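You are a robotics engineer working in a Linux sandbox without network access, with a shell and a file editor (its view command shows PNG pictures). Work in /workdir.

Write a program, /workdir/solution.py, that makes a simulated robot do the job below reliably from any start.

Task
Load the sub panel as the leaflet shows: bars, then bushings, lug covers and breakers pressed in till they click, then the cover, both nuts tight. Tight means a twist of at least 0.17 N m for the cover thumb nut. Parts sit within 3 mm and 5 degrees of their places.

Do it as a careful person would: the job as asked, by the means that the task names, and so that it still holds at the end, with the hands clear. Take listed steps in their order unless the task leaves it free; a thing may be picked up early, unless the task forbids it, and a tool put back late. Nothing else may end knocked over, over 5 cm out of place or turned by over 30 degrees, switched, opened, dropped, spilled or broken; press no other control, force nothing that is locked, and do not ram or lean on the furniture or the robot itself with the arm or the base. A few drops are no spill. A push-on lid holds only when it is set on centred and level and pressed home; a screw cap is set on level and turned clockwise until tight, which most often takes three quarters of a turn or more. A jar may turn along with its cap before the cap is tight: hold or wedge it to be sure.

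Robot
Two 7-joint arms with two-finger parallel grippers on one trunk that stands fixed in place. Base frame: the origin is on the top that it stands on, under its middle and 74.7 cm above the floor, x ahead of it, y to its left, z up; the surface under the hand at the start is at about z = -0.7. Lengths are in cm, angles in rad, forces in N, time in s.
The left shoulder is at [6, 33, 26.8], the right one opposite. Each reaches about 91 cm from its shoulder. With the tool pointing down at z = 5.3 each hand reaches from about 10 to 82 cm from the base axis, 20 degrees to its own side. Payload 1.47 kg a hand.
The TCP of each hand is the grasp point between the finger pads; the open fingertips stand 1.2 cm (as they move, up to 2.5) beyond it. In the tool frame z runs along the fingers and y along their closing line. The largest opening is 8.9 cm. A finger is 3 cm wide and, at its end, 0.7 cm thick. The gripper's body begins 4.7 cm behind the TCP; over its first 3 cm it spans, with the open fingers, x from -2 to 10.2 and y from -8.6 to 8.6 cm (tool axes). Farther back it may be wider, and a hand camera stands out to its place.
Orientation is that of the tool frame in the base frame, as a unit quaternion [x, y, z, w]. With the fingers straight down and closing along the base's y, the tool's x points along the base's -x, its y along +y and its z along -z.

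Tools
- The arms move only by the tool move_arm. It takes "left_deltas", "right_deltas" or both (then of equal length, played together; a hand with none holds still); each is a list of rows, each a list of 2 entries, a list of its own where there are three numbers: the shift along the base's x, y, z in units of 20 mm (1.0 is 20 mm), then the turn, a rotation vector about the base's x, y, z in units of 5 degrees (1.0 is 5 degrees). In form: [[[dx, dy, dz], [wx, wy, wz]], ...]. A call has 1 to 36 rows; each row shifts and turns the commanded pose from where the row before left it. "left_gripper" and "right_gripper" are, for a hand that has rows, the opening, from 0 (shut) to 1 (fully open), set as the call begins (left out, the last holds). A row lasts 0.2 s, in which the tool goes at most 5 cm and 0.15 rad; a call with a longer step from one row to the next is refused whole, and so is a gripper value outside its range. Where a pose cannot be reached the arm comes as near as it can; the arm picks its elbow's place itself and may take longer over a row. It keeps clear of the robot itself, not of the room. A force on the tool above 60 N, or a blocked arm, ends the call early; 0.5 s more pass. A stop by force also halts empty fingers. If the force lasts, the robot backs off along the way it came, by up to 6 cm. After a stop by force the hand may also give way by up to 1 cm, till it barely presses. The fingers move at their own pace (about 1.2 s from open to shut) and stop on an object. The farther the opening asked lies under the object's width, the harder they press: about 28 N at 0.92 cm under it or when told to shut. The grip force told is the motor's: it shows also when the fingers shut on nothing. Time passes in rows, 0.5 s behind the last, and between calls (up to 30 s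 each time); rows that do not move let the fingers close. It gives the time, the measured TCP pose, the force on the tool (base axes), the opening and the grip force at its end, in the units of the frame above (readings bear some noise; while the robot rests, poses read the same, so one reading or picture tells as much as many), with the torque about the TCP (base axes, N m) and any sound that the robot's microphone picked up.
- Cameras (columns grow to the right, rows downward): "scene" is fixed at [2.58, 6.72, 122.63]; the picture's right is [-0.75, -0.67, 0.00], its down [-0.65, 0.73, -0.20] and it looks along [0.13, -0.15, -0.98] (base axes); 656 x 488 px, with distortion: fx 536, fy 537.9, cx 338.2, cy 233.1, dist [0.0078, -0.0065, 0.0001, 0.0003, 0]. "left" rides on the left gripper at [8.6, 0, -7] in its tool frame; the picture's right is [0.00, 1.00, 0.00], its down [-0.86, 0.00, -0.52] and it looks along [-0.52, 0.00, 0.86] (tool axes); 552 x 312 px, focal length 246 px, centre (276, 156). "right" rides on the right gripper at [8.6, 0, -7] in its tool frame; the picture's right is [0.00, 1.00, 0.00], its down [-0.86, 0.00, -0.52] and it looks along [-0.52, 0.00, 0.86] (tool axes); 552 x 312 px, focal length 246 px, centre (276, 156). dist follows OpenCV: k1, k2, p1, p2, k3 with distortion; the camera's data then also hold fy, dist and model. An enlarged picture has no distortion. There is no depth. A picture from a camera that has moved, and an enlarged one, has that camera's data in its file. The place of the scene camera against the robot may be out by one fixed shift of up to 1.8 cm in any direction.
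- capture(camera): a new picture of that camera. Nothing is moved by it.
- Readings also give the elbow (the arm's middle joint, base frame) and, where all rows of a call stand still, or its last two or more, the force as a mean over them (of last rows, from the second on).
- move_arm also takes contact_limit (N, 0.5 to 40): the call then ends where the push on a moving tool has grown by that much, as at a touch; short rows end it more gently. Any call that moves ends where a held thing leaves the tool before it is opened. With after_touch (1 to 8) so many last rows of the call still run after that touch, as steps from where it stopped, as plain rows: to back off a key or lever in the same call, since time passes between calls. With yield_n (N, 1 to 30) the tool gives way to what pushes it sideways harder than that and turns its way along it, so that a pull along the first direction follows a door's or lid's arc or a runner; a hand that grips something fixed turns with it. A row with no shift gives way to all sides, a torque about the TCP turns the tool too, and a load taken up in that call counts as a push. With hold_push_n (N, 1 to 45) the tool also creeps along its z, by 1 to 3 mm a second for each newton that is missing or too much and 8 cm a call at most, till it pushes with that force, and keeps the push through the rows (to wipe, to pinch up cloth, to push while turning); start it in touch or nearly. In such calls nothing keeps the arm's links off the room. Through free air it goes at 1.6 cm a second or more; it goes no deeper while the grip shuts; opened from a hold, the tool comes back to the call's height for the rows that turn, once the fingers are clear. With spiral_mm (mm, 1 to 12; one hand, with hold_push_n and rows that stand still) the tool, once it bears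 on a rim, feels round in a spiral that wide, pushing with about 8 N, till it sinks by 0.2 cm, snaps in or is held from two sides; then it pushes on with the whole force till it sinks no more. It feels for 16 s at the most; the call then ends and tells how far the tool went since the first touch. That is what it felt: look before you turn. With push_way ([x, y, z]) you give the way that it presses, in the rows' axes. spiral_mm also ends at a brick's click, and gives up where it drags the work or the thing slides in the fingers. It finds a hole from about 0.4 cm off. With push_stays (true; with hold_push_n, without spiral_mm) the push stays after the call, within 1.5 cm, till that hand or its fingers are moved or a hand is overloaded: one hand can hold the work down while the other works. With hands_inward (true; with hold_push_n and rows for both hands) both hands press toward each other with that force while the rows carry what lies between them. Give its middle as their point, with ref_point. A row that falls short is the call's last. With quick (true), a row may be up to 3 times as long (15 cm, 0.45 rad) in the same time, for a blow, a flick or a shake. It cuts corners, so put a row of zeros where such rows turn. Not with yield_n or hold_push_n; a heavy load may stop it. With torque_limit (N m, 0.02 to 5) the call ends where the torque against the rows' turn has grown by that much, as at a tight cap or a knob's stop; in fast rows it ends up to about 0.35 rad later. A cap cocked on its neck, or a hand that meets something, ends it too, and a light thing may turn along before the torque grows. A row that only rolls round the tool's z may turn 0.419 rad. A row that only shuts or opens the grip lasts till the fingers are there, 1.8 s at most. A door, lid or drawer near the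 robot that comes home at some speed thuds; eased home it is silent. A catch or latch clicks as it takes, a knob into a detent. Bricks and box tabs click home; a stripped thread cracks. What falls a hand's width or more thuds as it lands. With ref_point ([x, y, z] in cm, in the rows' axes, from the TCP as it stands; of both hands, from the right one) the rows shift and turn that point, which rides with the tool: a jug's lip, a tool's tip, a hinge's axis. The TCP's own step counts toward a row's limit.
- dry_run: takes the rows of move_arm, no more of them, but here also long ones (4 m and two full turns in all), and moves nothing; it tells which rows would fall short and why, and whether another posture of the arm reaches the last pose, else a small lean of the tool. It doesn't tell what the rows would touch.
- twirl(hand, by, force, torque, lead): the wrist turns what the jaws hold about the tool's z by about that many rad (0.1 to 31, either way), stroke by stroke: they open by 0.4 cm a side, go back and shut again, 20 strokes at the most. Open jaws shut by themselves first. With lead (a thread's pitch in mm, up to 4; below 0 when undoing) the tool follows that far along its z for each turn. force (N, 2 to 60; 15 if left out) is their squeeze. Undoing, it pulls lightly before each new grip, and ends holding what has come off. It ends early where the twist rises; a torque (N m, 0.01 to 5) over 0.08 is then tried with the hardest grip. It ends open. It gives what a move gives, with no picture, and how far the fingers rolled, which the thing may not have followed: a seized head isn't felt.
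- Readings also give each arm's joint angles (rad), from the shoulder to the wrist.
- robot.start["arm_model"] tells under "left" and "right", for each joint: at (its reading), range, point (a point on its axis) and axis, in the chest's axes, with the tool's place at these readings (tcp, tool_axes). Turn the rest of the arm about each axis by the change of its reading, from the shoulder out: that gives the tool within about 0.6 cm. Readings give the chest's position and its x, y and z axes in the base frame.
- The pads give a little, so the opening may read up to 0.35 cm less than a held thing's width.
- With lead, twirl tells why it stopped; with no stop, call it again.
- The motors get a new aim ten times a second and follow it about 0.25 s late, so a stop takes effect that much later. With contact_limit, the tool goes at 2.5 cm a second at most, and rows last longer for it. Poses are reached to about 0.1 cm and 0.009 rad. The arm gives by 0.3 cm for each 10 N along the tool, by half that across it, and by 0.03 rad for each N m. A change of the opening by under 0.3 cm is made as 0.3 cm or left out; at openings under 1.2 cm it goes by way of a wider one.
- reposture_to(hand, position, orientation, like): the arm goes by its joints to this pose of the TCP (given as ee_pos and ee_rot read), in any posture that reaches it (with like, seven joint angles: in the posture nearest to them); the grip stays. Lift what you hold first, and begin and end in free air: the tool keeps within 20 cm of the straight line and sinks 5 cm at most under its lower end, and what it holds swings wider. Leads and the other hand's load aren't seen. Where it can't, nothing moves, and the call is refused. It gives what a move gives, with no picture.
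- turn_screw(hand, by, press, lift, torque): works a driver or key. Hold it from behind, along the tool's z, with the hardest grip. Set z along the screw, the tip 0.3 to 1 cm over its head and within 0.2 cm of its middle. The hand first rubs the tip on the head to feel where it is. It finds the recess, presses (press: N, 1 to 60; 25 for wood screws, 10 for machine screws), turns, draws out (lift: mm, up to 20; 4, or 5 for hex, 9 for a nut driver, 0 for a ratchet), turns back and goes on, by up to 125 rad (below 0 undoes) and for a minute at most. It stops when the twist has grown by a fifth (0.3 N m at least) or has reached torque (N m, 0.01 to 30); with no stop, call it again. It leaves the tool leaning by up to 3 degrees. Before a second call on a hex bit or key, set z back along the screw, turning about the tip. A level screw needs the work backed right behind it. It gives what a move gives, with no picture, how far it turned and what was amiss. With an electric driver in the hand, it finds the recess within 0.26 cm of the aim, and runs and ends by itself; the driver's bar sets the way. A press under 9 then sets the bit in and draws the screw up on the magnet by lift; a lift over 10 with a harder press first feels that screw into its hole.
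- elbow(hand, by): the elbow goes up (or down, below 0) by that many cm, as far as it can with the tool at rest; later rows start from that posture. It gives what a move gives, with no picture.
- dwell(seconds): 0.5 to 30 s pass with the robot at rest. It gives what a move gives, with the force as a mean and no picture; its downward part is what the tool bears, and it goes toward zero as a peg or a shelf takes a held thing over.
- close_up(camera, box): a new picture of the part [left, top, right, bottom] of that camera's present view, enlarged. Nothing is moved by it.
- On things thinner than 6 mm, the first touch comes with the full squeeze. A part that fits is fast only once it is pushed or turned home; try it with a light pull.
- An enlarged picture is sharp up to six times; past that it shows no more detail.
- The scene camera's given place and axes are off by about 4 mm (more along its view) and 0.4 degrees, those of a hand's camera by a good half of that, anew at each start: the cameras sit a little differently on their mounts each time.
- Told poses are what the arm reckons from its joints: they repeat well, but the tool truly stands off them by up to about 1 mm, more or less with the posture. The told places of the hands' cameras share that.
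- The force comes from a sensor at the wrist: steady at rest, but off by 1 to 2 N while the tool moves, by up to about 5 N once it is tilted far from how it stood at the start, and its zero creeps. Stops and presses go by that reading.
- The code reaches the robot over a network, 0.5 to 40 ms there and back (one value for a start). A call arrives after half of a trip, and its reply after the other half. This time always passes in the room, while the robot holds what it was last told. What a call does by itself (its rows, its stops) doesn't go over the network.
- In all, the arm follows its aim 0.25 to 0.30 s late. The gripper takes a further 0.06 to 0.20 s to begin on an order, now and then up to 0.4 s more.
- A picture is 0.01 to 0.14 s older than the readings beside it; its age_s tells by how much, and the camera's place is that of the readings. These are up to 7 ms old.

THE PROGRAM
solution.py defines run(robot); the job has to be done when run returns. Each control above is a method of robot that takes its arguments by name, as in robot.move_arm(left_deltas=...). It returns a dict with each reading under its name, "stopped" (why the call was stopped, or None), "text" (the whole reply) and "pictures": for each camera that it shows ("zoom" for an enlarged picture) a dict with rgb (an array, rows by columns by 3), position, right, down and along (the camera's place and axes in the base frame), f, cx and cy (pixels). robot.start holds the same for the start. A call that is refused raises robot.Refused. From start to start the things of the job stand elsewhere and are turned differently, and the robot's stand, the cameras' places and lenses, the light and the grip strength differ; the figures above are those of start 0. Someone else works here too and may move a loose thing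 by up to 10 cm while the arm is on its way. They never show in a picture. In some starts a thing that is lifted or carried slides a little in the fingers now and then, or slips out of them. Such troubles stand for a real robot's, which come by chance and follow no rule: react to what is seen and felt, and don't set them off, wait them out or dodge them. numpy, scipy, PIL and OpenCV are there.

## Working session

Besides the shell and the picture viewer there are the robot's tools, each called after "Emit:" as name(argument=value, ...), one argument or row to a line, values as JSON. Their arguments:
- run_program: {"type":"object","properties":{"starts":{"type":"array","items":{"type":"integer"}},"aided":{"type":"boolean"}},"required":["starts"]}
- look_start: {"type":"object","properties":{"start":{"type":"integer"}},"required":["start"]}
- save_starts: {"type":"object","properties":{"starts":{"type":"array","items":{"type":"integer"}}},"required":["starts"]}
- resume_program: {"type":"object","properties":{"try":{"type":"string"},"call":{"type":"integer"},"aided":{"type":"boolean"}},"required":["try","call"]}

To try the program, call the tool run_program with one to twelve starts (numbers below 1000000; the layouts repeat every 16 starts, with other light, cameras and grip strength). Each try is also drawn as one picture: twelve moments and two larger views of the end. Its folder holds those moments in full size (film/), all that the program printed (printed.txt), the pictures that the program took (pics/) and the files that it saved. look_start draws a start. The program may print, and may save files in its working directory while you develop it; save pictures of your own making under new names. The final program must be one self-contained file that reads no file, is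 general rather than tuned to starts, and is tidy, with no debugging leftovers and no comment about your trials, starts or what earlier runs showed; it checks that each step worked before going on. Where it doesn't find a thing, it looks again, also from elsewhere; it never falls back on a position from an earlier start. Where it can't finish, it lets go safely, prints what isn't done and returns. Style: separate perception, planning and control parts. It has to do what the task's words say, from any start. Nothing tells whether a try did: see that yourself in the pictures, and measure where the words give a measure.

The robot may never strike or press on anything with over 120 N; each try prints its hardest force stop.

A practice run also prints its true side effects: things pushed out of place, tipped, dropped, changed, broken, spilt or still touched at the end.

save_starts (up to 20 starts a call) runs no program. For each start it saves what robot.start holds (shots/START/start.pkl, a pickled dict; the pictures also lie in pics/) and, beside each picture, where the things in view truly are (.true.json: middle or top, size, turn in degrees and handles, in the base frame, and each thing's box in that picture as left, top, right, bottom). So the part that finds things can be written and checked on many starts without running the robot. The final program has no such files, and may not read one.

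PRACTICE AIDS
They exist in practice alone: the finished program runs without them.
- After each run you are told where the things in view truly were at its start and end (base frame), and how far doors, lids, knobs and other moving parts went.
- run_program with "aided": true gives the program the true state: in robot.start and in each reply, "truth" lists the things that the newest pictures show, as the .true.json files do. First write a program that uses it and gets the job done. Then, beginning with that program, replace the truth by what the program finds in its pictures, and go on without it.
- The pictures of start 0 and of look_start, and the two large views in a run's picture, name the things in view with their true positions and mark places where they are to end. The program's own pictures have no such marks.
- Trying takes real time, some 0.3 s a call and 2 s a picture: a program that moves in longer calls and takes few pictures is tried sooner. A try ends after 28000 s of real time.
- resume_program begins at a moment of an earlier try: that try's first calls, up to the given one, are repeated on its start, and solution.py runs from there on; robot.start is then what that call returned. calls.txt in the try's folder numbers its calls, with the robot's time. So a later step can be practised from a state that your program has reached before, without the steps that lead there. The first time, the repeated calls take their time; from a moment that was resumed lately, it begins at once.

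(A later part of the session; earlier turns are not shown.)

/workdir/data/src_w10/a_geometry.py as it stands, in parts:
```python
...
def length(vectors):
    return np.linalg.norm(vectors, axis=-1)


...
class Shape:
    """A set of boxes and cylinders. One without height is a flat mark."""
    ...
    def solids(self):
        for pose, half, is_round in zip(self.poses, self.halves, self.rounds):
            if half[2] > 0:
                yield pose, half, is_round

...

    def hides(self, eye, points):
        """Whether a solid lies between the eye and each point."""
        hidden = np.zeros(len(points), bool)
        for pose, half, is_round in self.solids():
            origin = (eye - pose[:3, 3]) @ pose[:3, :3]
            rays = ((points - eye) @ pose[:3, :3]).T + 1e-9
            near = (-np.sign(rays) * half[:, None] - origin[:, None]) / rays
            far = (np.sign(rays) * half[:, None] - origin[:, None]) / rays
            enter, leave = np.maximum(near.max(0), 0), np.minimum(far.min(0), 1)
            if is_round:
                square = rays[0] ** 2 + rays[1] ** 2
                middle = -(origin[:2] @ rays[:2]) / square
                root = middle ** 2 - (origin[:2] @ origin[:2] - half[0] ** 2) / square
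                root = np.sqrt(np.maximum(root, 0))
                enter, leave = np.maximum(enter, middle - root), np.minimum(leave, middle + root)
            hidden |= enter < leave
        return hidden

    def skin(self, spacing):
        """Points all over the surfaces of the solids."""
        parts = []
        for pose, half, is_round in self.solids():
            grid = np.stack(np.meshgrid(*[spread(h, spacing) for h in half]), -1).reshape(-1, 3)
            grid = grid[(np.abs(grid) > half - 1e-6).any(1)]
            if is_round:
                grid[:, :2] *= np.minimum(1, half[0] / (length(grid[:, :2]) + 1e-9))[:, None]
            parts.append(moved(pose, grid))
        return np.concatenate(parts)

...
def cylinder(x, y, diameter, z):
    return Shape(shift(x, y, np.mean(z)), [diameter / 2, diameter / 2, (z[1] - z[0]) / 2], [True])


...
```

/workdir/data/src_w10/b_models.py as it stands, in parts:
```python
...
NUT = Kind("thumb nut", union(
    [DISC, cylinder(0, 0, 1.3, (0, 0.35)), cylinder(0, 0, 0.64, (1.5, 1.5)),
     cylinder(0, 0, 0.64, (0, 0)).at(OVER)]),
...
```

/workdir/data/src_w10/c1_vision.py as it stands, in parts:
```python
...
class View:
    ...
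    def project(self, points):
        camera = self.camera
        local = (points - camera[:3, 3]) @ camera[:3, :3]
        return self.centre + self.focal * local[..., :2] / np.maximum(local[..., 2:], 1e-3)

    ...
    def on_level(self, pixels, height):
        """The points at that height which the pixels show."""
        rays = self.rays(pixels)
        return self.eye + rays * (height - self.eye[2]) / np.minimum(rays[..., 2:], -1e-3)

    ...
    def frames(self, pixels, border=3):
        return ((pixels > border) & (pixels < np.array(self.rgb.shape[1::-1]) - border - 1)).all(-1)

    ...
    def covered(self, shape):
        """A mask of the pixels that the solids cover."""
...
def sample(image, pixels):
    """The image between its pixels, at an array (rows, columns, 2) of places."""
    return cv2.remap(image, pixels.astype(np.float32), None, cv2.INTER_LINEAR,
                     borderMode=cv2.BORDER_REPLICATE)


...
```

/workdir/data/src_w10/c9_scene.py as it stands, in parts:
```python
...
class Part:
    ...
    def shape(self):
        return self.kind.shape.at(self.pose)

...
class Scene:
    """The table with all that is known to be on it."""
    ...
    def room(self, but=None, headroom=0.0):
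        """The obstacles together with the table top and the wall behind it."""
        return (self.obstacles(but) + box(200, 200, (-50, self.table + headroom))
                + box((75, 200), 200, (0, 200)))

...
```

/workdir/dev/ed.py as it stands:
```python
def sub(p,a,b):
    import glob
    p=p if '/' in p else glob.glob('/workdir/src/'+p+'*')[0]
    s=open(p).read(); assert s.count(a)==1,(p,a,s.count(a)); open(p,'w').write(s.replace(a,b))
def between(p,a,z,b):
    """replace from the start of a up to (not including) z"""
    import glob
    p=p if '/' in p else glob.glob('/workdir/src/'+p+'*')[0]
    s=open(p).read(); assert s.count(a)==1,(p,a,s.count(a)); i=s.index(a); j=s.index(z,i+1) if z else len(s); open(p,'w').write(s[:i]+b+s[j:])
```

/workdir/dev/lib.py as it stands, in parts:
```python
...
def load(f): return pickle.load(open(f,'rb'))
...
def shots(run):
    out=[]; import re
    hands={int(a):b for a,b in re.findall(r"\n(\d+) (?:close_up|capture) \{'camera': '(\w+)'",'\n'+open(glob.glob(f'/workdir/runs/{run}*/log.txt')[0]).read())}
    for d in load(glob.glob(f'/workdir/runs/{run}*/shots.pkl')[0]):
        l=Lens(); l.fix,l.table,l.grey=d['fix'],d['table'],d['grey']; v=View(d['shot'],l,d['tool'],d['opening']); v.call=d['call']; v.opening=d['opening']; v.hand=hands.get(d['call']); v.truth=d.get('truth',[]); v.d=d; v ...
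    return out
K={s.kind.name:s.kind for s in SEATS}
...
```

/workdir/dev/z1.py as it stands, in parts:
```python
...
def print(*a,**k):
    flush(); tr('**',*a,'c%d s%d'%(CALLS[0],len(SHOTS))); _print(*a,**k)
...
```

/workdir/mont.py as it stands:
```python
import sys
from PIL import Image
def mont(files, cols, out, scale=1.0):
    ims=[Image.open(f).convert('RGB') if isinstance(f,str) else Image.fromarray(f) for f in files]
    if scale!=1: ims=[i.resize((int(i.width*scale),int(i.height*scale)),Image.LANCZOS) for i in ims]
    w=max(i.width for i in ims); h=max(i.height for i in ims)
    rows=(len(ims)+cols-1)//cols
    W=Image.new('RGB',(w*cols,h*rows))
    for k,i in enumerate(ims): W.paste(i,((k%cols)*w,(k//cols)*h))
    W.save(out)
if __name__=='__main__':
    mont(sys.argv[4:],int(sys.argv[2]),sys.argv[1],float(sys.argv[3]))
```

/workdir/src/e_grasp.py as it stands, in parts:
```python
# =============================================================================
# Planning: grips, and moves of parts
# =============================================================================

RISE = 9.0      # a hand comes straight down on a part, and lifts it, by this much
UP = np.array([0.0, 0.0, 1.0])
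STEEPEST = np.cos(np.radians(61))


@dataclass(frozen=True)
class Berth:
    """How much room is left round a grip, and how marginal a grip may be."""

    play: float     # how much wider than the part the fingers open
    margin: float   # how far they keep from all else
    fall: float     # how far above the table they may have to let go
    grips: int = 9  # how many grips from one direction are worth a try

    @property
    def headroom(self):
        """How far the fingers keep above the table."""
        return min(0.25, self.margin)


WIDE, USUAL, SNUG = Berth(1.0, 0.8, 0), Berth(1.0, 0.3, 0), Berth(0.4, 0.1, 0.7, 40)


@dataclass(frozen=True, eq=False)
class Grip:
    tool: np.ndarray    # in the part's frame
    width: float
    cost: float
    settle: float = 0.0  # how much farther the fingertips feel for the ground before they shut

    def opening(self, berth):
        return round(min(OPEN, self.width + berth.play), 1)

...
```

```bash
cd /workdir; for s in 27 28 29; do cut -c1-210 runs/052_start$s/trace.txt; echo; done; cat data/tplan_w10.txt | cut -c1-400
```

```text
  review [32 0] c124 t148 gone [] new  missing [] strays 8
bushing left to [48 6]up0 from [12.8 -5.5 0.7] up1.0 w2.9 tilt0 cost4 c124 t149
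  seen [0.03 -0.06 -0.08] [-0 0 0] s72  [-0.00 0.02 -0.02]0.72 [-0.02 0.00 0.02]0.72 [0.01 -0.01 0.00]0.77
    [48.00,4.93>15.72]
  truth [48.00 -10.00 0.74] [('black cable bushing', [48.0, -9.9, 0.8], 180)]
bushing right to [48 6]up0 from [48.0 -10.0 0.7] up-1.0 w2.9 tilt0 cost7 c177 t253
  seen [-0.01 0.11 -0.00] [0 -0 0] s77  [-0.01 -0.02 0.08]0.82 [-0.00 -0.00 0.00]0.81 [0.03 -0.03 -0.00]0.67
    [48.16,10.12>15.67]
  truth [48.00 6.00 0.74] [('black cable bushing', [48.1, 6.0, 0.8], 0)]
thumb nut left to [48 -10]up0 from [57.6 6.0 0.3] up1.0 w2.6 tilt0 cost5 c219 t316
  seen [-0.00 -0.07 0.09] [0 0 0] s82  [-0.02 0.01 -0.08]0.98 [-0.00 -0.01 0.01]0.98 [0.06 0.10 -0.00]0.99
    [48.03,-11.52>15.54]
  truth [48.00 -10.00 0.39] [('cover thumb nut', [48.0, -9.8, 0.4], 180)]
thumb nut right to [48 -10]up0 from [48.0 -10.0 0.4] up-1.0 w2.6 tilt0 cost9 c261 t386
  seen [0.02 0.13 0.05] [-0 -0 0] s87  [-0.00 0.03 -0.11]0.76 [0.00 -0.02 0.06]0.77 [-0.02 0.03 -0.00]0.72
    [48.00,-6.46>15.52]
  truth [14.00 0.00 0.39] [('cover thumb nut', [14.1, 0.0, 0.4], 0)]
neutral bar right to [60 10]up1 from [46.3 -56.4 0.5] up1.0 w1.1 tilt0 cost7 c301 t459
  seen [0.11 -0.00 -0.10] [-0 0 -0] s92  [0.03 0.01 -0.03]0.97 [-0.00 0.00 -0.01]0.96 [-0.02 -0.05 -0.00]0.97
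    [59.69,12.52>18.04]
  truth [58.00 18.00 0.19] [('silver neutral bar', [58.2, 17.7, 0.2], 90)]
neutral bar left to [60 10]up1 from [58.0 18.0 0.2] up0.0 w1.6 tilt0 cost11 c350 t548
  seen [0.07 -0.27 -0.00] [0 0 0] s97  [0.01 -0.01 -0.06]0.92 [-0.00 0.00 0.01]0.93 [-0.06 -0.04 0.00]0.94
    [56.60,8.18>16.39]
  truth [60.00 10.00 0.44] [('silver neutral bar', [60.2, 10.1, 0.4], 0)]
ground bar right to [26 34]up0 from [22.8 -39.3 0.4] up1.0 w1.1 tilt0 cost17 c390 t621
  seen [0.02 0.07 -0.07] [0 0 -0] s102  [-0.00 -0.00 -0.02]0.98 [-0.00 -0.00 0.02]0.98 [-0.02 -0.02 -0.00]0.94
    [27.36,36.08>15.60]
  truth [58.00 26.00 0.44] [('copper ground bar', [58.1, 26.2, 0.4], 180)]
ground bar left to [26 34]up0 from [58.0 26.0 0.4] up-1.0 w1.1 tilt0 cost11 c436 t700
  seen [0.03 0.06 -0.06] [-0 0 0] s107  [0.01 0.02 -0.07]0.98 [-0.00 -0.00 0.00]0.98 [-0.01 -0.01 0.00]0.97
    [25.94,30.25>15.72]
  truth [26.00 34.00 0.44] [('copper ground bar', [26.1, 34.1, 0.4], 0)]

  review [32 0] c122 t148 gone [] new  missing [] strays 3
bushing left to [52 0]up0 from [50.8 -3.3 0.5] up1.0 w2.9 tilt0 cost5 c122 t149
  seen [-0.03 -0.01 -0.14] [0 0 0] s72  [0.02 -0.02 0.09]0.74 [-0.01 0.01 -0.03]0.76 [0.02 0.01 -0.00]0.77
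    [52.19,-1.07>15.48]
  truth [38.00 -44.00 0.49] [('black cable bushing', [38.0, -44.0, 0.5], 180)]
bushing right to [52 0]up0 from [38.0 -44.0 0.5] up-1.0 w2.9 tilt0 cost9 c172 t252
  seen [0.02 0.02 0.03] [-0 0 0] s77  [0.01 0.01 -0.02]0.75 [0.04 -0.05 0.12]0.75 [0.04 -0.01 -0.00]0.63
    [51.99,4.09>15.34]
  truth [52.00 0.00 0.49] [('black cable bushing', [52.0, 0.0, 0.5], 0)]
thumb nut left to [50 10]up0 from [47.4 8.3 0.1] up1.0 w2.6 tilt0 cost4 c212 t315
  seen [0.08 -0.06 0.07] [0 0 0] s82  [-0.01 0.05 -0.12]0.91 [-0.01 -0.01 0.00]0.94 [0.05 0.05 0.00]1.00
    [49.97,8.31>15.43]
  truth [12.00 16.00 0.14] [('cover thumb nut', [12.1, 16.0, 0.1], 180)]
thumb nut right to [50 10]up0 from [12.0 16.0 0.1] up-1.0 w2.6 tilt0 cost11 c255 t386
  seen [0.01 -0.04 0.06] [-0 -0 0] s87  [0.03 0.03 -0.06]0.70 [-0.01 0.01 0.01]0.51 [-0.00 -0.08 -0.00]0.19
** Looking again: the thumb nut could not be lifted. c274 s91
  search [12.1 16.1 11.5]
  review [12 16] c293 t415 gone [] new ['thumb nut[14.1 22.9 -0.2]up1.0'] missing [] strays 5
  truth [12.04 15.99 0.14] []
neutral bar right to [50 12]up1 from [30.7 -56.7 0.1] up1.0 w1.1 tilt0 cost7 c294 t416
  seen [0.06 -0.03 0.04] [0 0 -0] s104  [0.02 -0.02 0.02]0.97 [0.01 -0.01 0.01]0.95 [0.03 -0.00 0.00]0.93
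    [51.57,14.03>17.53]
  truth [50.00 12.00 -0.06] []
neutral bar left to [50 12]up1 from [50.0 12.0 -0.1] up0.0 w1.6 tilt0 cost8 c338 t492
  seen [0.00 0.14 0.12] [0 0 0] s109  [0.02 0.01 -0.01]0.88 [0.09 -0.18 -0.16]0.90 [0.02 0.03 0.00]0.95
    [49.41,8.96>17.75]
  truth [50.00 12.00 0.19] [('silver neutral bar', [50.0, 11.9, 0.1], 0)]
ground bar right to [40 0]up0 from [48.7 -38.7 0.2] up1.0 w1.1 tilt0 cost3 c379 t558
  seen [-0.04 -0.09 -0.04] [0 0 0] s114  [0.02 0.01 0.02]0.96 [-0.00 -0.00 -0.00]0.96 [0.01 -0.04 0.00]0.95
    [37.56,1.30>25.39]
  truth [22.00 46.00 0.19] []
ground bar left to [40 0]up0 from [22.0 46.0 0.2] up-1.0 w1.1 tilt0 cost13 c422 t633
  seen [-0.01 0.03 -0.05] [0 -0 0] s119  [-0.01 -0.00 -0.02]0.98 [-0.00 0.00 0.01]0.96 [0.01 0.06 0.00]0.90
    [41.99,-3.18>25.37]
  truth [32.00 -48.00 0.19] []

  review [32 0] c117 t140 gone [] new  missing ['bushing'] strays 3
  search [44.9 7.4 -0.1]
  review [45 7] c144 t176 gone [] new [] missing ['bushing'] strays 3
  search [15.4 -8.9 -0.1]

18 y15 t180 neu:R9|gro:R9|bus:R12|bus:R14|lug:L11|lug:R(w2t15)11 R8|60:R(w8t60)7 R7|20:L(w8t30)8 R9|15:R(w8t45)7 R7|30:L(w8t30)8 R4|GFI:R(w8t30)18 R7|15:R(w8t45)6 L(w8t30)8 L7|cov:!!no hand can ge|thu:L(w3t45)10 L9|thu:!!no hand can ge
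21 y14 t110 neu:L10|gro:R9|bus:L8|bus:L15|lug:L10|lug:R8|60:R(w8t45)6 R5|20:L(w6t15)6 R(w8t45)6 R7|15:L(w6t0)6 R(w8t45)7 R7|30:L(w8t60)9 L5|GFI:R(w8t45)7 R7|15:R(w8t45)6 L(w8t30)8 L7|cov:<nut r w3 18 to [12. 18.]>L(w5t5)9|thu:R11|thu:L(w3t7)11 L6
24 y-24 t31 neu:R13|gro:R15|bus:R14|bus:L(w3t30)12 L15|lug:L8|lug:R(w2t8)11 L6|60:R(w8t30)7 R8|20:R(w8t30)8 R12|15:R12|30:R(w8t45)6 R12|GFI:R(w8t45)7 R15|15:R(w8t45)7 R14|cov:R(w5t4)10|thu:R5|thu:R16
27 y-17 t48 neu:R10|gro:R26|bus:L10|bus:L11|lug:R8|lug:R6|60:L(w6t15)9 L(w8t45)6 L4|20:R(w8t30)7 R9|15:R(w8t45)6 R10|30:R(w8t0)8 R(w8t45)6 R8|GFI:R(w8t45)8 R13|15:R(w8t45)7 R13|cov:R(w5t7)12|thu:L6|thu:L(w3t8)10 L9
28 y-7 t73 neu:R10|gro:R10|bus:L10|bus:R13|lug:L8|lug:R8|60:L(w8t15)8 L(w8t45)7 L4|20:L(w8t45)17 L7|15:R(w8t45)8 R7|30:L(w8t0)6 L(w8t45)6 L4|GFI:R(w4t60)11 R8|15:R(w8t45)10 R11|cov:L(w5t5)9|thu:R6|thu:L(w3t8)13 L8
29 y-24 t44 neu:R11|gro:R18|bus:R14|bus:L(w3t8)11 L13|lug:L9|lug:R10|60:R(w8t45)6 R7|20:R(w8t30)10 R11|15:R(w8t45)6 R11|30:R(w8t45)5 R(w8t45)6 R8|GFI:R(w8t45)10 R11|15:R(w8t45)16 R13|cov:R(w5t12)11|thu:R5|thu:R11
30 y13 t23 neu:L10|gro:R10|bus:L8|bus:R12|lug:R10|lug:L17|60:R(w8t45)6 R5|20:R(w8t45)8 R10|15:R(w8t30)7 R7|30:R(w8t30)10 R5|GFI:R(w8t30)9 L7|15:R(w8t30)10 R7|cov:L(w5t8)12|thu:L7|thu:L11
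31 y19 t75 neu:R10|gro:R9|bus:L9|bus:L16|lug:L14|lug:L12|60:R(w8t30)10 R5|20:L(w8t30)10 R8|15:L(w8t30)7 L12|30:L(w8t0)4 L(w8t45)7 R5|GFI:L(w8t60)8 R7|15:L(w8t0)5 R(w8t45)6 R7|cov:L(w5t7)16|thu:L19|thu:L(w3t15)9 L9
17 y-8 t59 neu:R9|gro:R14|bus:L9|bus:L12|lug:L(w2t22)7 L7|lug:R(w2t15)11 R7|60:R(w8t45)11 R4|20:L(w8t45)10 L7|15:R(w8t45)7 R9|30:L(w8t15)7 L(w8t45)6 L5|GFI:L(w8t30)8 L8|15:R(w8t45)5 L(w8t30)12 L8|cov:R(w5t6)11|thu:L5|thu:R11
25 y13 t66 neu:R(w1t0)11 R9|gro:R9|bus:R8|bus:R11|lug:R9|lug:R8|60:R(w8t30)7 R4|20:L(w8t15)6 R(w8t45)7 R8|15:R(w8t60)8 R7|30:R(w8t60)9 R4|GFI:R(w8t60)14 L7|15:R(w8t0)10 L(w8t45)7 L7|cov:L(w5t8)9|thu:R8|thu:L6
26 y2 t55 neu:R9|gro:L11|bus:R8|bus:L10|lug:L7|lug:R(w2t8)8 R7|60:R(w8t45)5 L(w8t45)8 L4|20:L(w8t15)8 L(w8t60)9 L9|15:L10|30:R(w8t45)6 R6|GFI:R(w8t45)6 R7|15:R(w8t45)9 R9|cov:L(w5t11)10|thu:L6|thu:L8
16 y-3 t51 neu:R9|gro:R10|bus:L8|bus:R12|lug:L7|lug:L(w2t45)12 L8|60:R(w8t30)12 R(w8t45)6 R4|20:R(w8t45)6 R(w8t45)8 R10|15:R(w8t45)6 R7|30:R(w8t45)7 R4|GFI:R(w8t30)14 R9|15:R(w8t45)8 R8|cov:L(w5t8)12|thu:R6|thu:L(w3t8)13 L7
```

```bash
cd /workdir; cat dev/sh.py dev/lg.py dev/rv.py; python3 dev/lg.py 052_start28 right 265 275 | cut -c1-200; python3 dev/sh.py 052_start28 87 88 89 90
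```

```text
from lib import *
V=shots(sys.argv[1]); D=load(glob.glob(f'/workdir/runs/{sys.argv[1]}*/shots.pkl')[0]); ims=[]
for i in map(int,sys.argv[2:]):
    items=[(PANEL if n=='panel' else K[n].shape,T) for n,T in D[i].get('fits',[])]
    im=overlay(V[i],items,union(s.at(T) for s,T in items if s is not PANEL).grown(-0.03),1,0.2); cv2.putText(im,str(i),(4,14),0,0.5,(255,255,0),1); ims.append(im)
while len(ims)%min(3,len(ims)): ims.append(ims[0]*0)
c=min(3,len(ims)); cv2.imwrite('/workdir/pics/a.png',np.vstack([np.hstack(ims[k:k+c]) for k in range(0,len(ims),c)])[...,::-1])
import sys,re,glob
t=open(glob.glob(f'/workdir/runs/{sys.argv[1]}*/log.txt')[0]).read(); h=sys.argv[2]; a,b=int(sys.argv[3]),int(sys.argv[4])
for blk in re.split(r'\n(?=\d+ [a-z_]+ \{)',t):
    n=int(blk.split()[0])
    if a<=n<=b:
        g=lambda k:(re.search(h+'_'+k+r': (.*)',blk) or [0,''])[1].replace(' ','')
        head=blk.split('\n')[0]; head=re.sub(r"'(position|like|orientation|box)': \[.*?\],? ?",'',head).replace("'",'')
        print(head[:60],g('ee_pos'),'F',g('wrist_force'),'T',g('wrist_torque'),g('opening'),g('grip_force'),*[l[:90] for l in blk.split('\n') if 'heard' in l or l.startswith('stopped')])
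from lib import *
def review_of(run,n):
    f=glob.glob(f'/workdir/runs/{run}*/rv_{n}.pkl')[0]; d=load(f); S=scene_ck(f); V=shots(run); 
    lens={}
    for h,l in d['lens'].items():
        lens[h]=Lens(); vars(lens[h]).update(l)
    views=[V[i] for i in d['views']]
    for v in views: v.lens=lens[v.hand]
    return S,views,Shape(**d['area'])
265 move_arm {} [12.07,16.03,7.02] F [-0.3,-0.2,-0.4] T [0.02,-0.05,0.01] 3.56 0.0
266 move_arm {contact_limit: 6.0} [12.06,15.97,2.45] F [-1.0,-1.0,0.0] T [0.13,-0.14,0.0] 3.56 0.2
267 close_up {camera: right, }  F  T   
268 move_arm {contact_limit: 8.0} [12.07,15.99,2.49] F [-0.6,-0.3,-0.4] T [0.04,-0.1,0.0] 3.56 0.1
269 move_arm {contact_limit: 8.0} [11.97,16.02,2.53] F [-0.6,-0.4,-0.4] T [0.04,-0.1,0.01] 3.56 0.1
270 move_arm {contact_limit: 8.0} [12.08,15.92,2.53] F [-0.7,-0.3,0.0] T [0.03,-0.1,0.0] 3.56 0.2
271 move_arm {right_gripper: 0.16216216216216217} [12.09,15.93,2.53] F [-0.6,-0.3,0.0] T [0.03,-0.11,0.0] 1.43 0.0
272 close_up {camera: right, }  F  T   
273 move_arm {right_gripper: 0.4054054054054054} [12.09,15.93,2.53] F [-0.5,-0.3,-0.1] T [0.04,-0.09,0.01] 3.56 0.0
274 move_arm {} [12.07,16.05,11.54] F [-0.6,-0.3,-0.4] T [0.03,-0.09,0.01] 3.56 0.0
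275 reposture_to {hand: left, } [12.06,16.07,11.52] F [-0.5,-0.2,-0.2] T [0.0,-0.09,0.01] 3.56 0.0
```

View /workdir/pics/a.png

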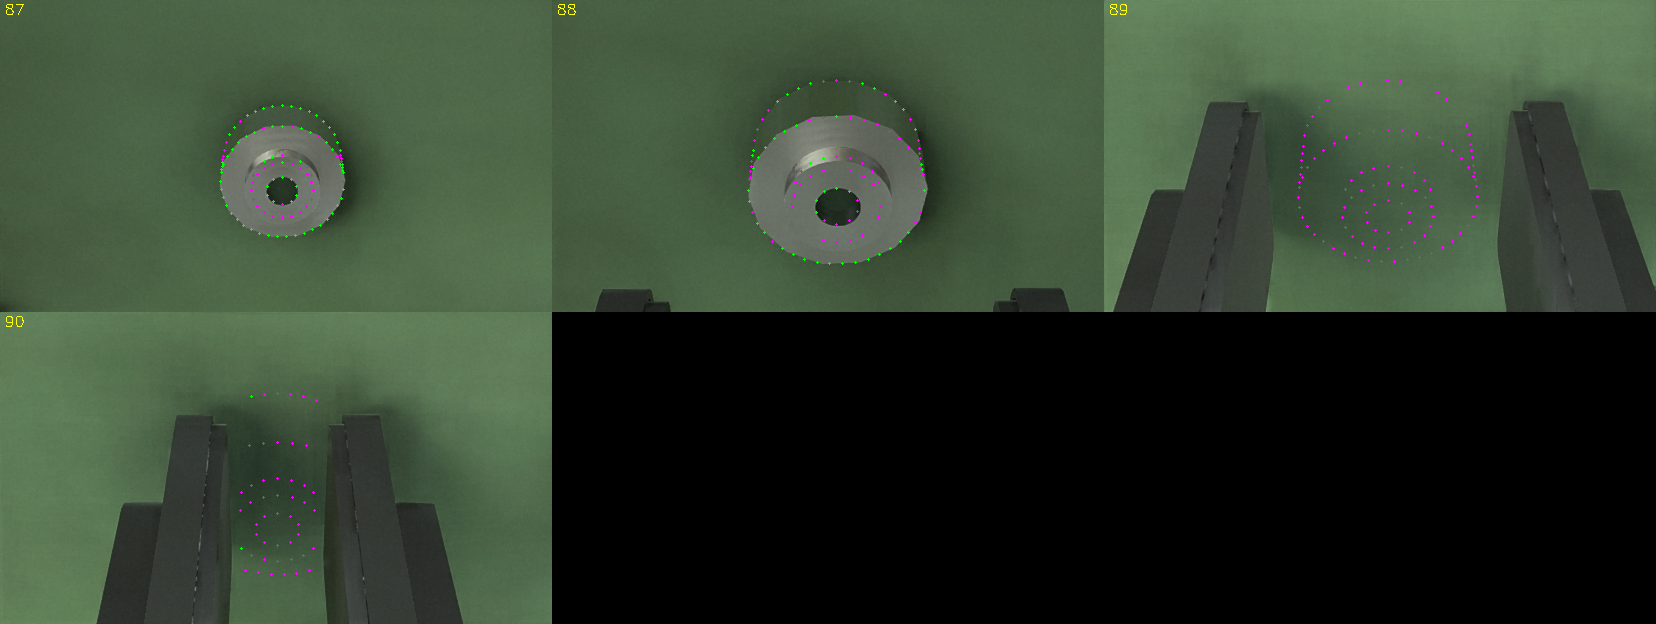

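```bash
cd /workdir/dev; cat > drops.py <<'EOF'
from lib import *
def drops():
    out=[]
    for s in (20,28,23,16):
        V=shots(f'051_start{s}')
        for d in load(f'/workdir/runs/051_start{s}/drops.pkl'):
            d=dict(d); 
            for k in ('before','after','wide','close'): d[k]=[V[i] for i in d[k]]
            st=d['state']; d['S']=Scene(st['table'],Shape(**st['top']),st['panel'],Shape(**st['fixtures']),Shape(**st['rest']),Shape(**st['strays']),[Part(K[n],T,x) for n,T,x in st['parts']]); d['start']=s
            out.append(d)
    return out
def grid(ims,c,name='a'):
    ims=list(ims)
    while len(ims)%c: ims.append(ims[0]*0)
    cv2.imwrite(f'/workdir/pics/{name}.png',np.vstack([np.hstack(ims[k:k+c]) for k in range(0,len(ims),c)])[...,::-1])
EOF
cat > r.py <<'EOF'
from drops import *
ims=[]
for i,d in enumerate(drops()):
    t=d['truth']; print(i,d['start'],d['kind'],d['where'],t['centre'],t['tilt'],[len(d[k]) for k in ('before','wide','close')])
    im=cv2.resize(d['close'][0].rgb[:,80:472],(235,187)) if d['close'] else np.zeros((187,235,3),np.uint8); cv2.putText(im,str(i),(4,14),0,0.5,(255,255,0),1); ims.append(im)
grid(ims,7)
EOF
python3 r.py
```

```text
0 20 thumb nut table [67.2, 45.0, 0.2] 0 [0, 16, 3]
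1 20 15 A breaker panel [28.5, -3.1, 5.8] 82 [4, 0, 4]
2 20 15 A breaker table [45.7, -22.8, 0.7] 90 [0, 16, 4]
3 20 bushing table [53.3, -0.4, 0.6] 180 [0, 16, 3]
4 20 60 A breaker table [38.9, -31.6, 2.7] 0 [0, 16, 4]
5 20 lug cover panel [37.5, 1.1, 2.6] 90 [4, 0, 4]
6 20 ground bar table [55.4, -44.5, 0.0] 90 [0, 16, 4]
7 20 20 A breaker cover [35.7, 36.7, 2.4] 90 [4, 0, 4]
8 20 30 A breaker table [12.9, 15.0, 1.9] 90 [0, 12, 3]
9 20 thumb nut panel [29.2, 3.5, 4.7] 0 [4, 0, 4]
10 20 neutral bar table [24.6, -52.0, 0.0] 90 [0, 16, 4]
11 20 bushing table [52.7, 38.6, 0.9] 37 [0, 16, 4]
12 20 GFI breaker panel [37.0, -1.0, 5.5] 112 [4, 0, 4]
13 20 lug cover table [54.6, 23.9, 0.5] 90 [0, 16, 3]
14 28 bushing table [32.9, 19.7, 0.5] 0 [0, 16, 4]
15 28 ground bar panel [24.2, -12.7, 2.2] 180 [4, 0, 4]
16 28 lug cover table [56.2, 6.8, 0.4] 90 [0, 16, 3]
17 28 neutral bar table [29.2, -56.3, -0.1] 90 [0, 16, 4]
18 28 thumb nut table [32.4, 20.8, 0.7] 90 [0, 16, 4]
19 28 15 A breaker panel [34.6, 0.7, 6.1] 72 [4, 0, 4]
20 28 lug cover table [47.8, -36.7, 0.4] 90 [0, 16, 3]
21 28 20 A breaker cover [55.0, 35.8, 2.1] 80 [4, 0, 4]
22 28 bushing table [32.1, -35.8, 0.8] 90 [0, 16, 4]
23 28 thumb nut panel [25.5, -19.5, 2.2] 98 [4, 0, 4]
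24 28 15 A breaker table [15.4, 6.1, 3.1] 90 [0, 16, 4]
25 28 GFI breaker table [44.6, -56.0, 0.6] 90 [0, 16, 4]
26 28 30 A breaker panel [25.7, -14.3, 7.1] 80 [4, 0, 4]
27 23 60 A breaker table [14.0, -5.6, -72.0] 90 [0, 12, 0]
28 23 bushing panel [25.5, 1.3, 3.1] 90 [4, 0, 4]
29 23 thumb nut table [74.1, 82.8, -73.7] 0 [0, 12, 0]
30 23 GFI breaker table [16.0, -91.9, -73.2] 90 [0, 16, 0]
31 23 ground bar table [62.2, -31.3, 0.1] 90 [0, 12, 3]
32 23 thumb nut panel [35.9, 10.8, 2.4] 0 [4, 0, 4]
33 23 20 A breaker table [48.0, 12.6, 0.8] 90 [0, 16, 4]
34 23 lug cover cover [20.0, 26.5, 0.6] 90 [4, 0, 3]
35 23 bushing table [54.2, -20.1, 0.7] 0 [0, 16, 3]
36 23 30 A breaker panel [28.5, 3.9, 7.5] 154 [4, 0, 4]
37 16 15 A breaker table [58.7, -36.6, 0.6] 90 [0, 16, 3]
```

View /workdir/pics/a.png

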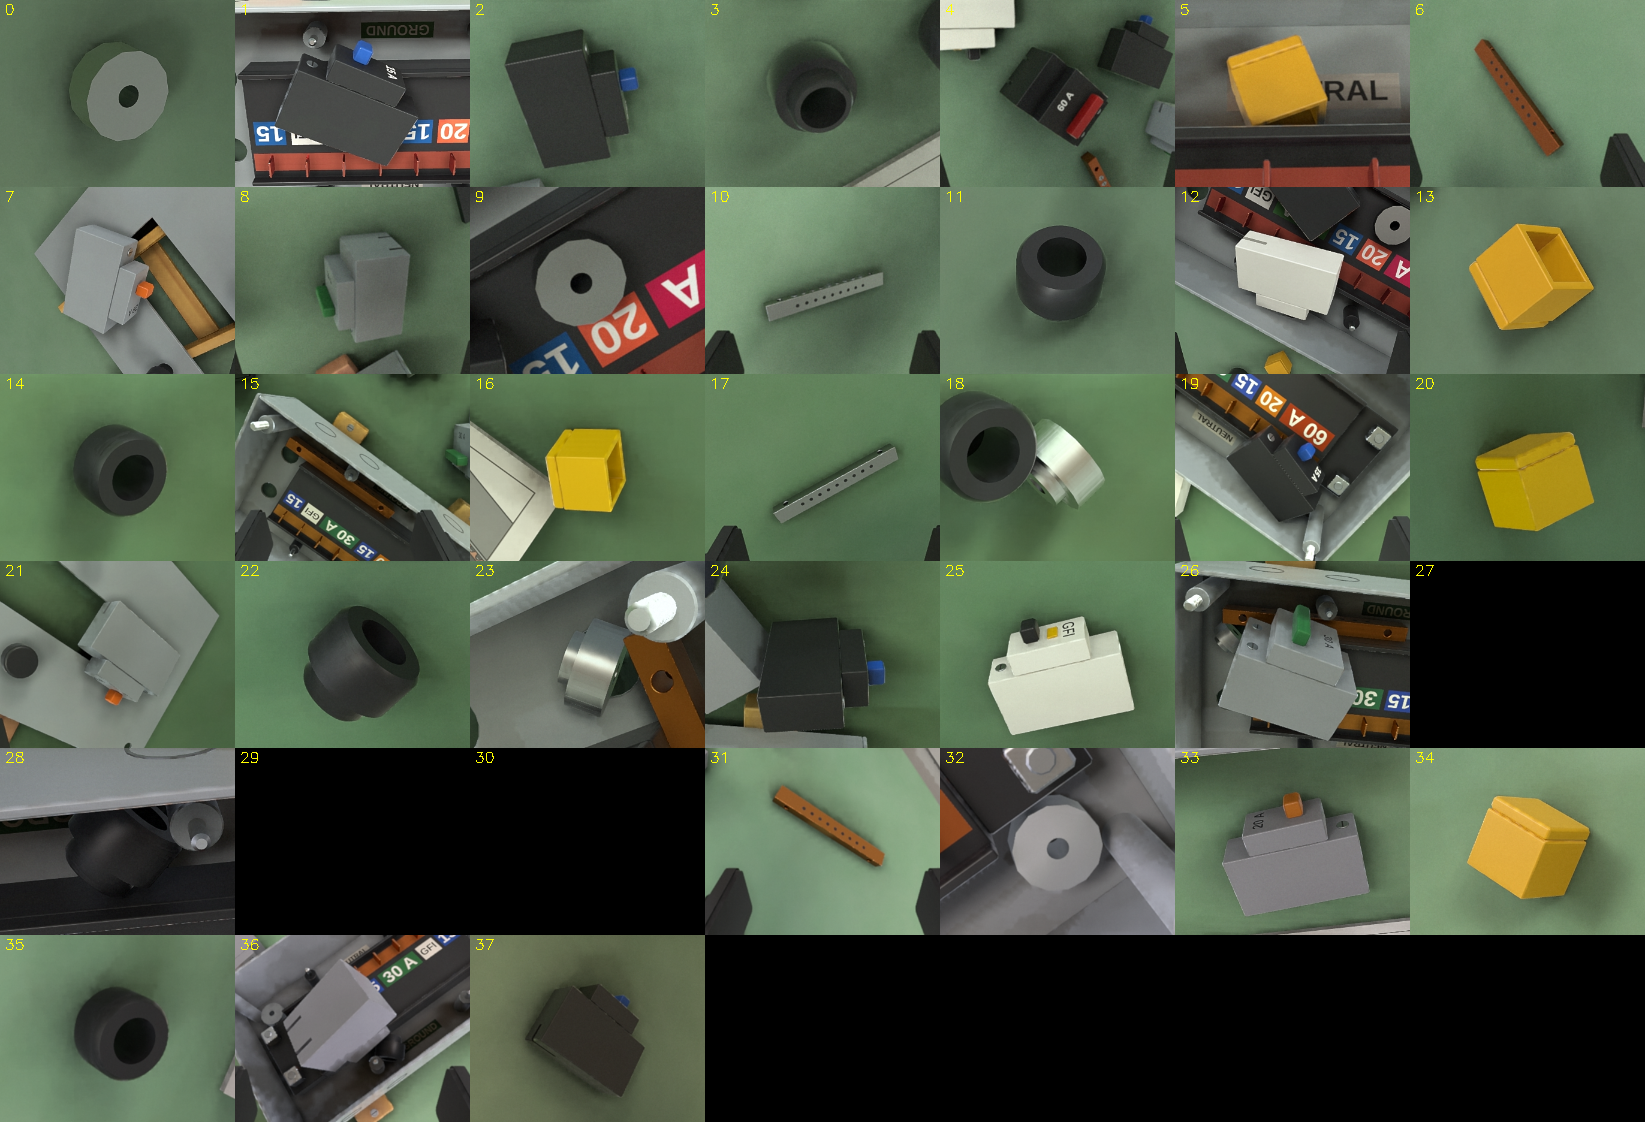

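```bash
cd /workdir/dev; cat > r.py <<'EOF'
from ed import *
between('a_','''    def hides(self''','''    def skin(''','''    def entry(self, eye, points):
        """The share of the way from the eye to each point that is free of solids."""
        free = np.ones(len(points))
        for pose, half, is_round in self.solids():
            origin = (eye - pose[:3, 3]) @ pose[:3, :3]
            rays = ((points - eye) @ pose[:3, :3]).T + 1e-9
            near = (-np.sign(rays) * half[:, None] - origin[:, None]) / rays
            far = (np.sign(rays) * half[:, None] - origin[:, None]) / rays
            enter, leave = np.maximum(near.max(0), 0), np.minimum(far.min(0), free)
            if is_round:
                square = rays[0] ** 2 + rays[1] ** 2
                middle = -(origin[:2] @ rays[:2]) / square
                root = middle ** 2 - (origin[:2] @ origin[:2] - half[0] ** 2) / square
                root = np.sqrt(np.maximum(root, 0))
                enter, leave = np.maximum(enter, middle - root), np.minimum(leave, middle + root)
            free = np.where(enter < leave, enter, free)
        return free

    def hides(self, eye, points):
        """Whether a solid lies between the eye and each point."""
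        return self.entry(eye, points) < 1

''')
sub('b_','cylinder(0, 0, 1.3, (0, 0.35))','cylinder(0, 0, 1.6, (0, 0.35))')
open('/workdir/src/c3_strays.py','w').write('''# =============================================================================
# Perception: a part that has fallen, and may lie anyhow
# =============================================================================

class Silhouette:
    """The pixels of a view that speak for something unknown (up to 1) or against it (down to -1).

    It stands out from an earlier view of the same place or, without one, from the bare table.
    """

    def __init__(self, view, room, table, before=None):
        rows, columns = view.rgb.shape[:2]
        rays = view.rays(np.dstack(np.meshgrid(np.arange(columns), np.arange(rows)))).reshape(-1, 3)
        rays *= 100 / length(rays)[:, None]
        free = room.near(view.on_level(view.centre, table), 45).entry(view.eye, view.eye + rays)
        backdrop = (view.eye + rays * free[:, None]).reshape(rows, columns, 3)
        self.view, self.depth = view, np.float32(100 * free.reshape(rows, columns))
        if before is None:
            telling = (backdrop[..., 2] < table + 0.05) | (view.clutter < 0.5)
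            novel = view.clutter
        else:
            telling = before.frames(before.project(backdrop))
            novel = changes(view.smooth, sample(before.smooth, before.project(backdrop)))
        telling = ndimage.binary_erosion(telling & ~view.covered(view.fingers))
        self.votes = np.float32((2 * novel - 1) * telling)


def changes(now, before):
    """From 0 to 1, how much each pixel has changed, whatever the exposure."""
    now, before = np.log(now + 12), np.log(before + 12)
    before += np.median(now - before, axis=(0, 1))
    low, high = (spill(before, np.ones((3, 3))) for spill in (cv2.erode, cv2.dilate))
    return (length(now - np.clip(now, low, high)) / 0.25).clip(0, 1)


''')
EOF
python3 r.py; cat > r.py <<'EOF'
from drops import *
ims=[]
for i,d in enumerate(drops()):
    if d['before'] and i in (1,7,9,19,21,23,26,28,32,36):
        S=d['S']; t0=time.time(); s=Silhouette(d['after'][1],S.room(),S.table,d['before'][1]); print(time.time()-t0,end=' ')
        im=d['after'][1].rgb.copy(); cv2.putText(im,str(i),(4,14),0,0.5,(255,255,0),1); cv2.circle(im,tuple(np.int32(s.view.project(np.array(d['truth']['centre'])))),3,(255,0,255),-1)
        ims+=[cv2.resize(x,(414,234)) for x in (im,np.dstack([np.uint8(127+127*s.votes)]*3))]
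grid(ims,4)
EOF
python3 r.py
```

```text
3.3211467266082764 2.4755353927612305 3.7943427562713623 3.030701160430908 2.422353982925415 1.443171501159668 1.4286062717437744 2.0720958709716797 2.7423882484436035 3.292365789413452 
```

View /workdir/pics/a.png

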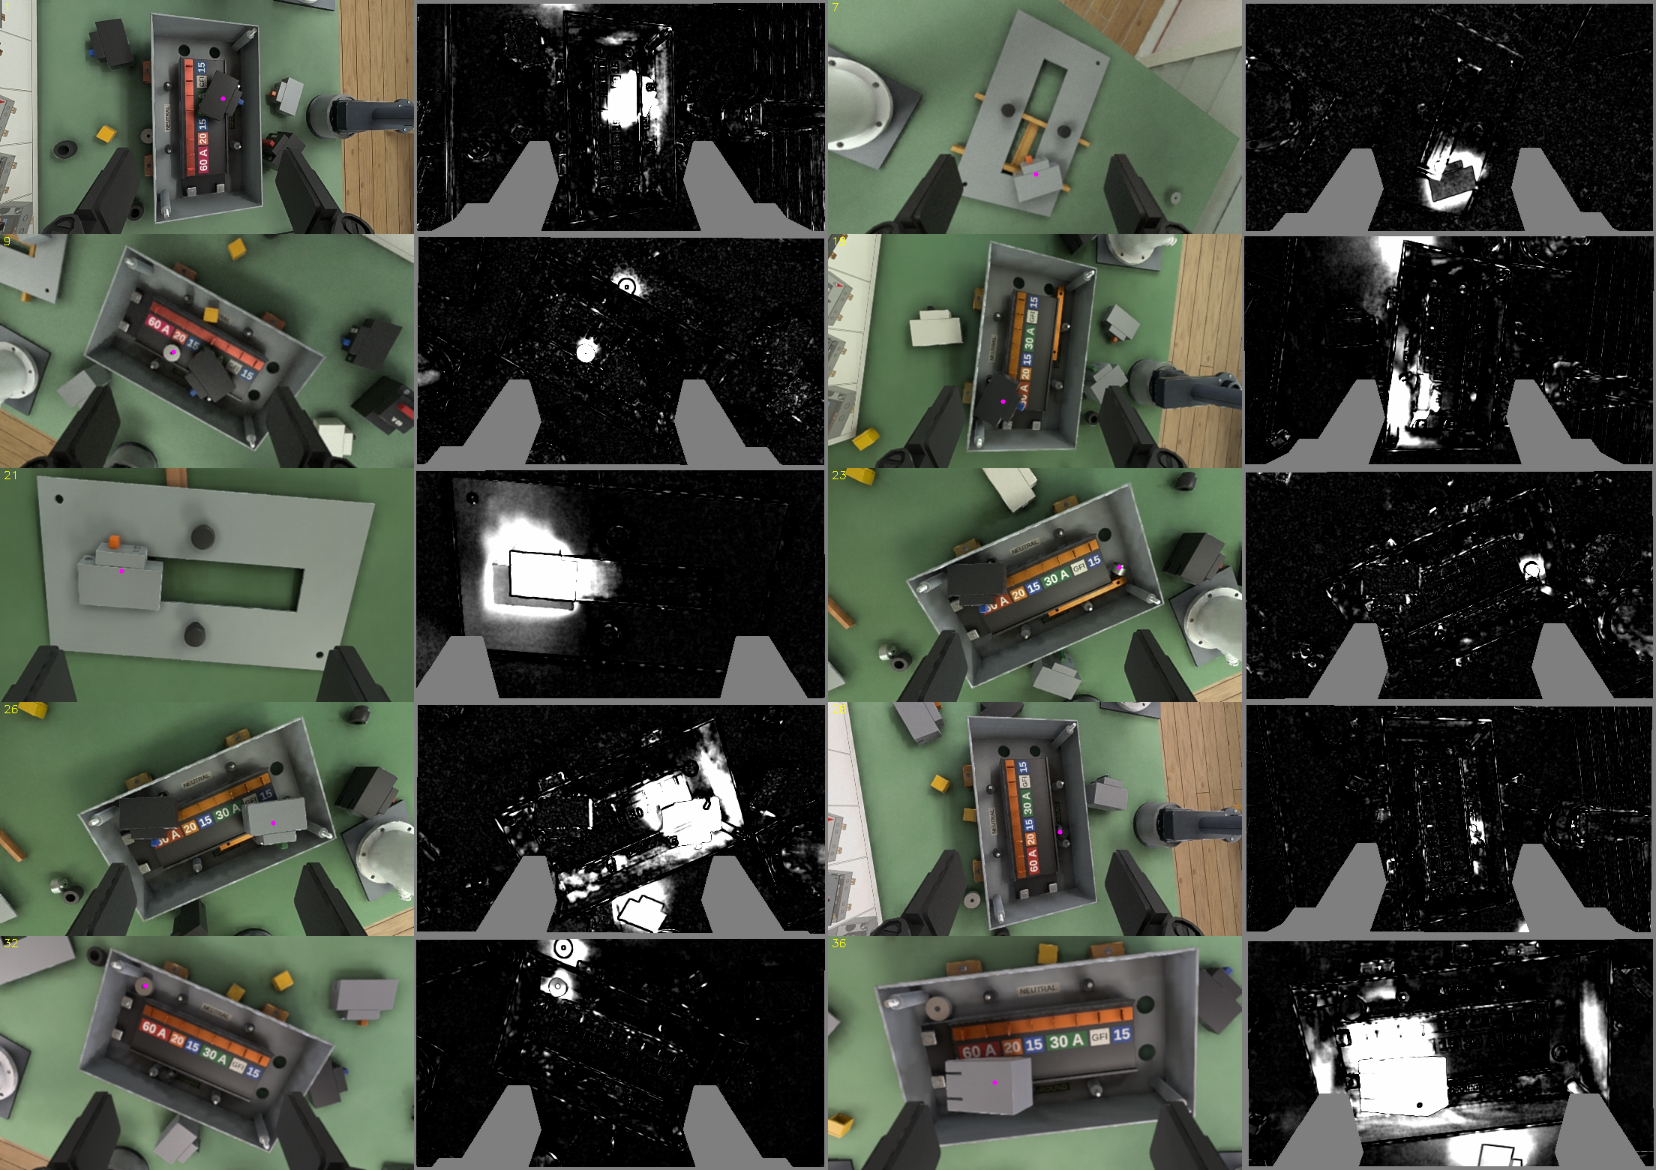

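```bash
cd /workdir/dev; cat > r.py <<'EOF'
from drops import *
V=shots('052_start27'); D=drops()
grid([V[i].rgb for i in (92,97,102,107,77,72)]+[D[6]['close'][1].rgb,D[17]['close'][1].rgb,D[17]['close'][3].rgb],3)
EOF
python3 r.py
```

```text
(no output)
```

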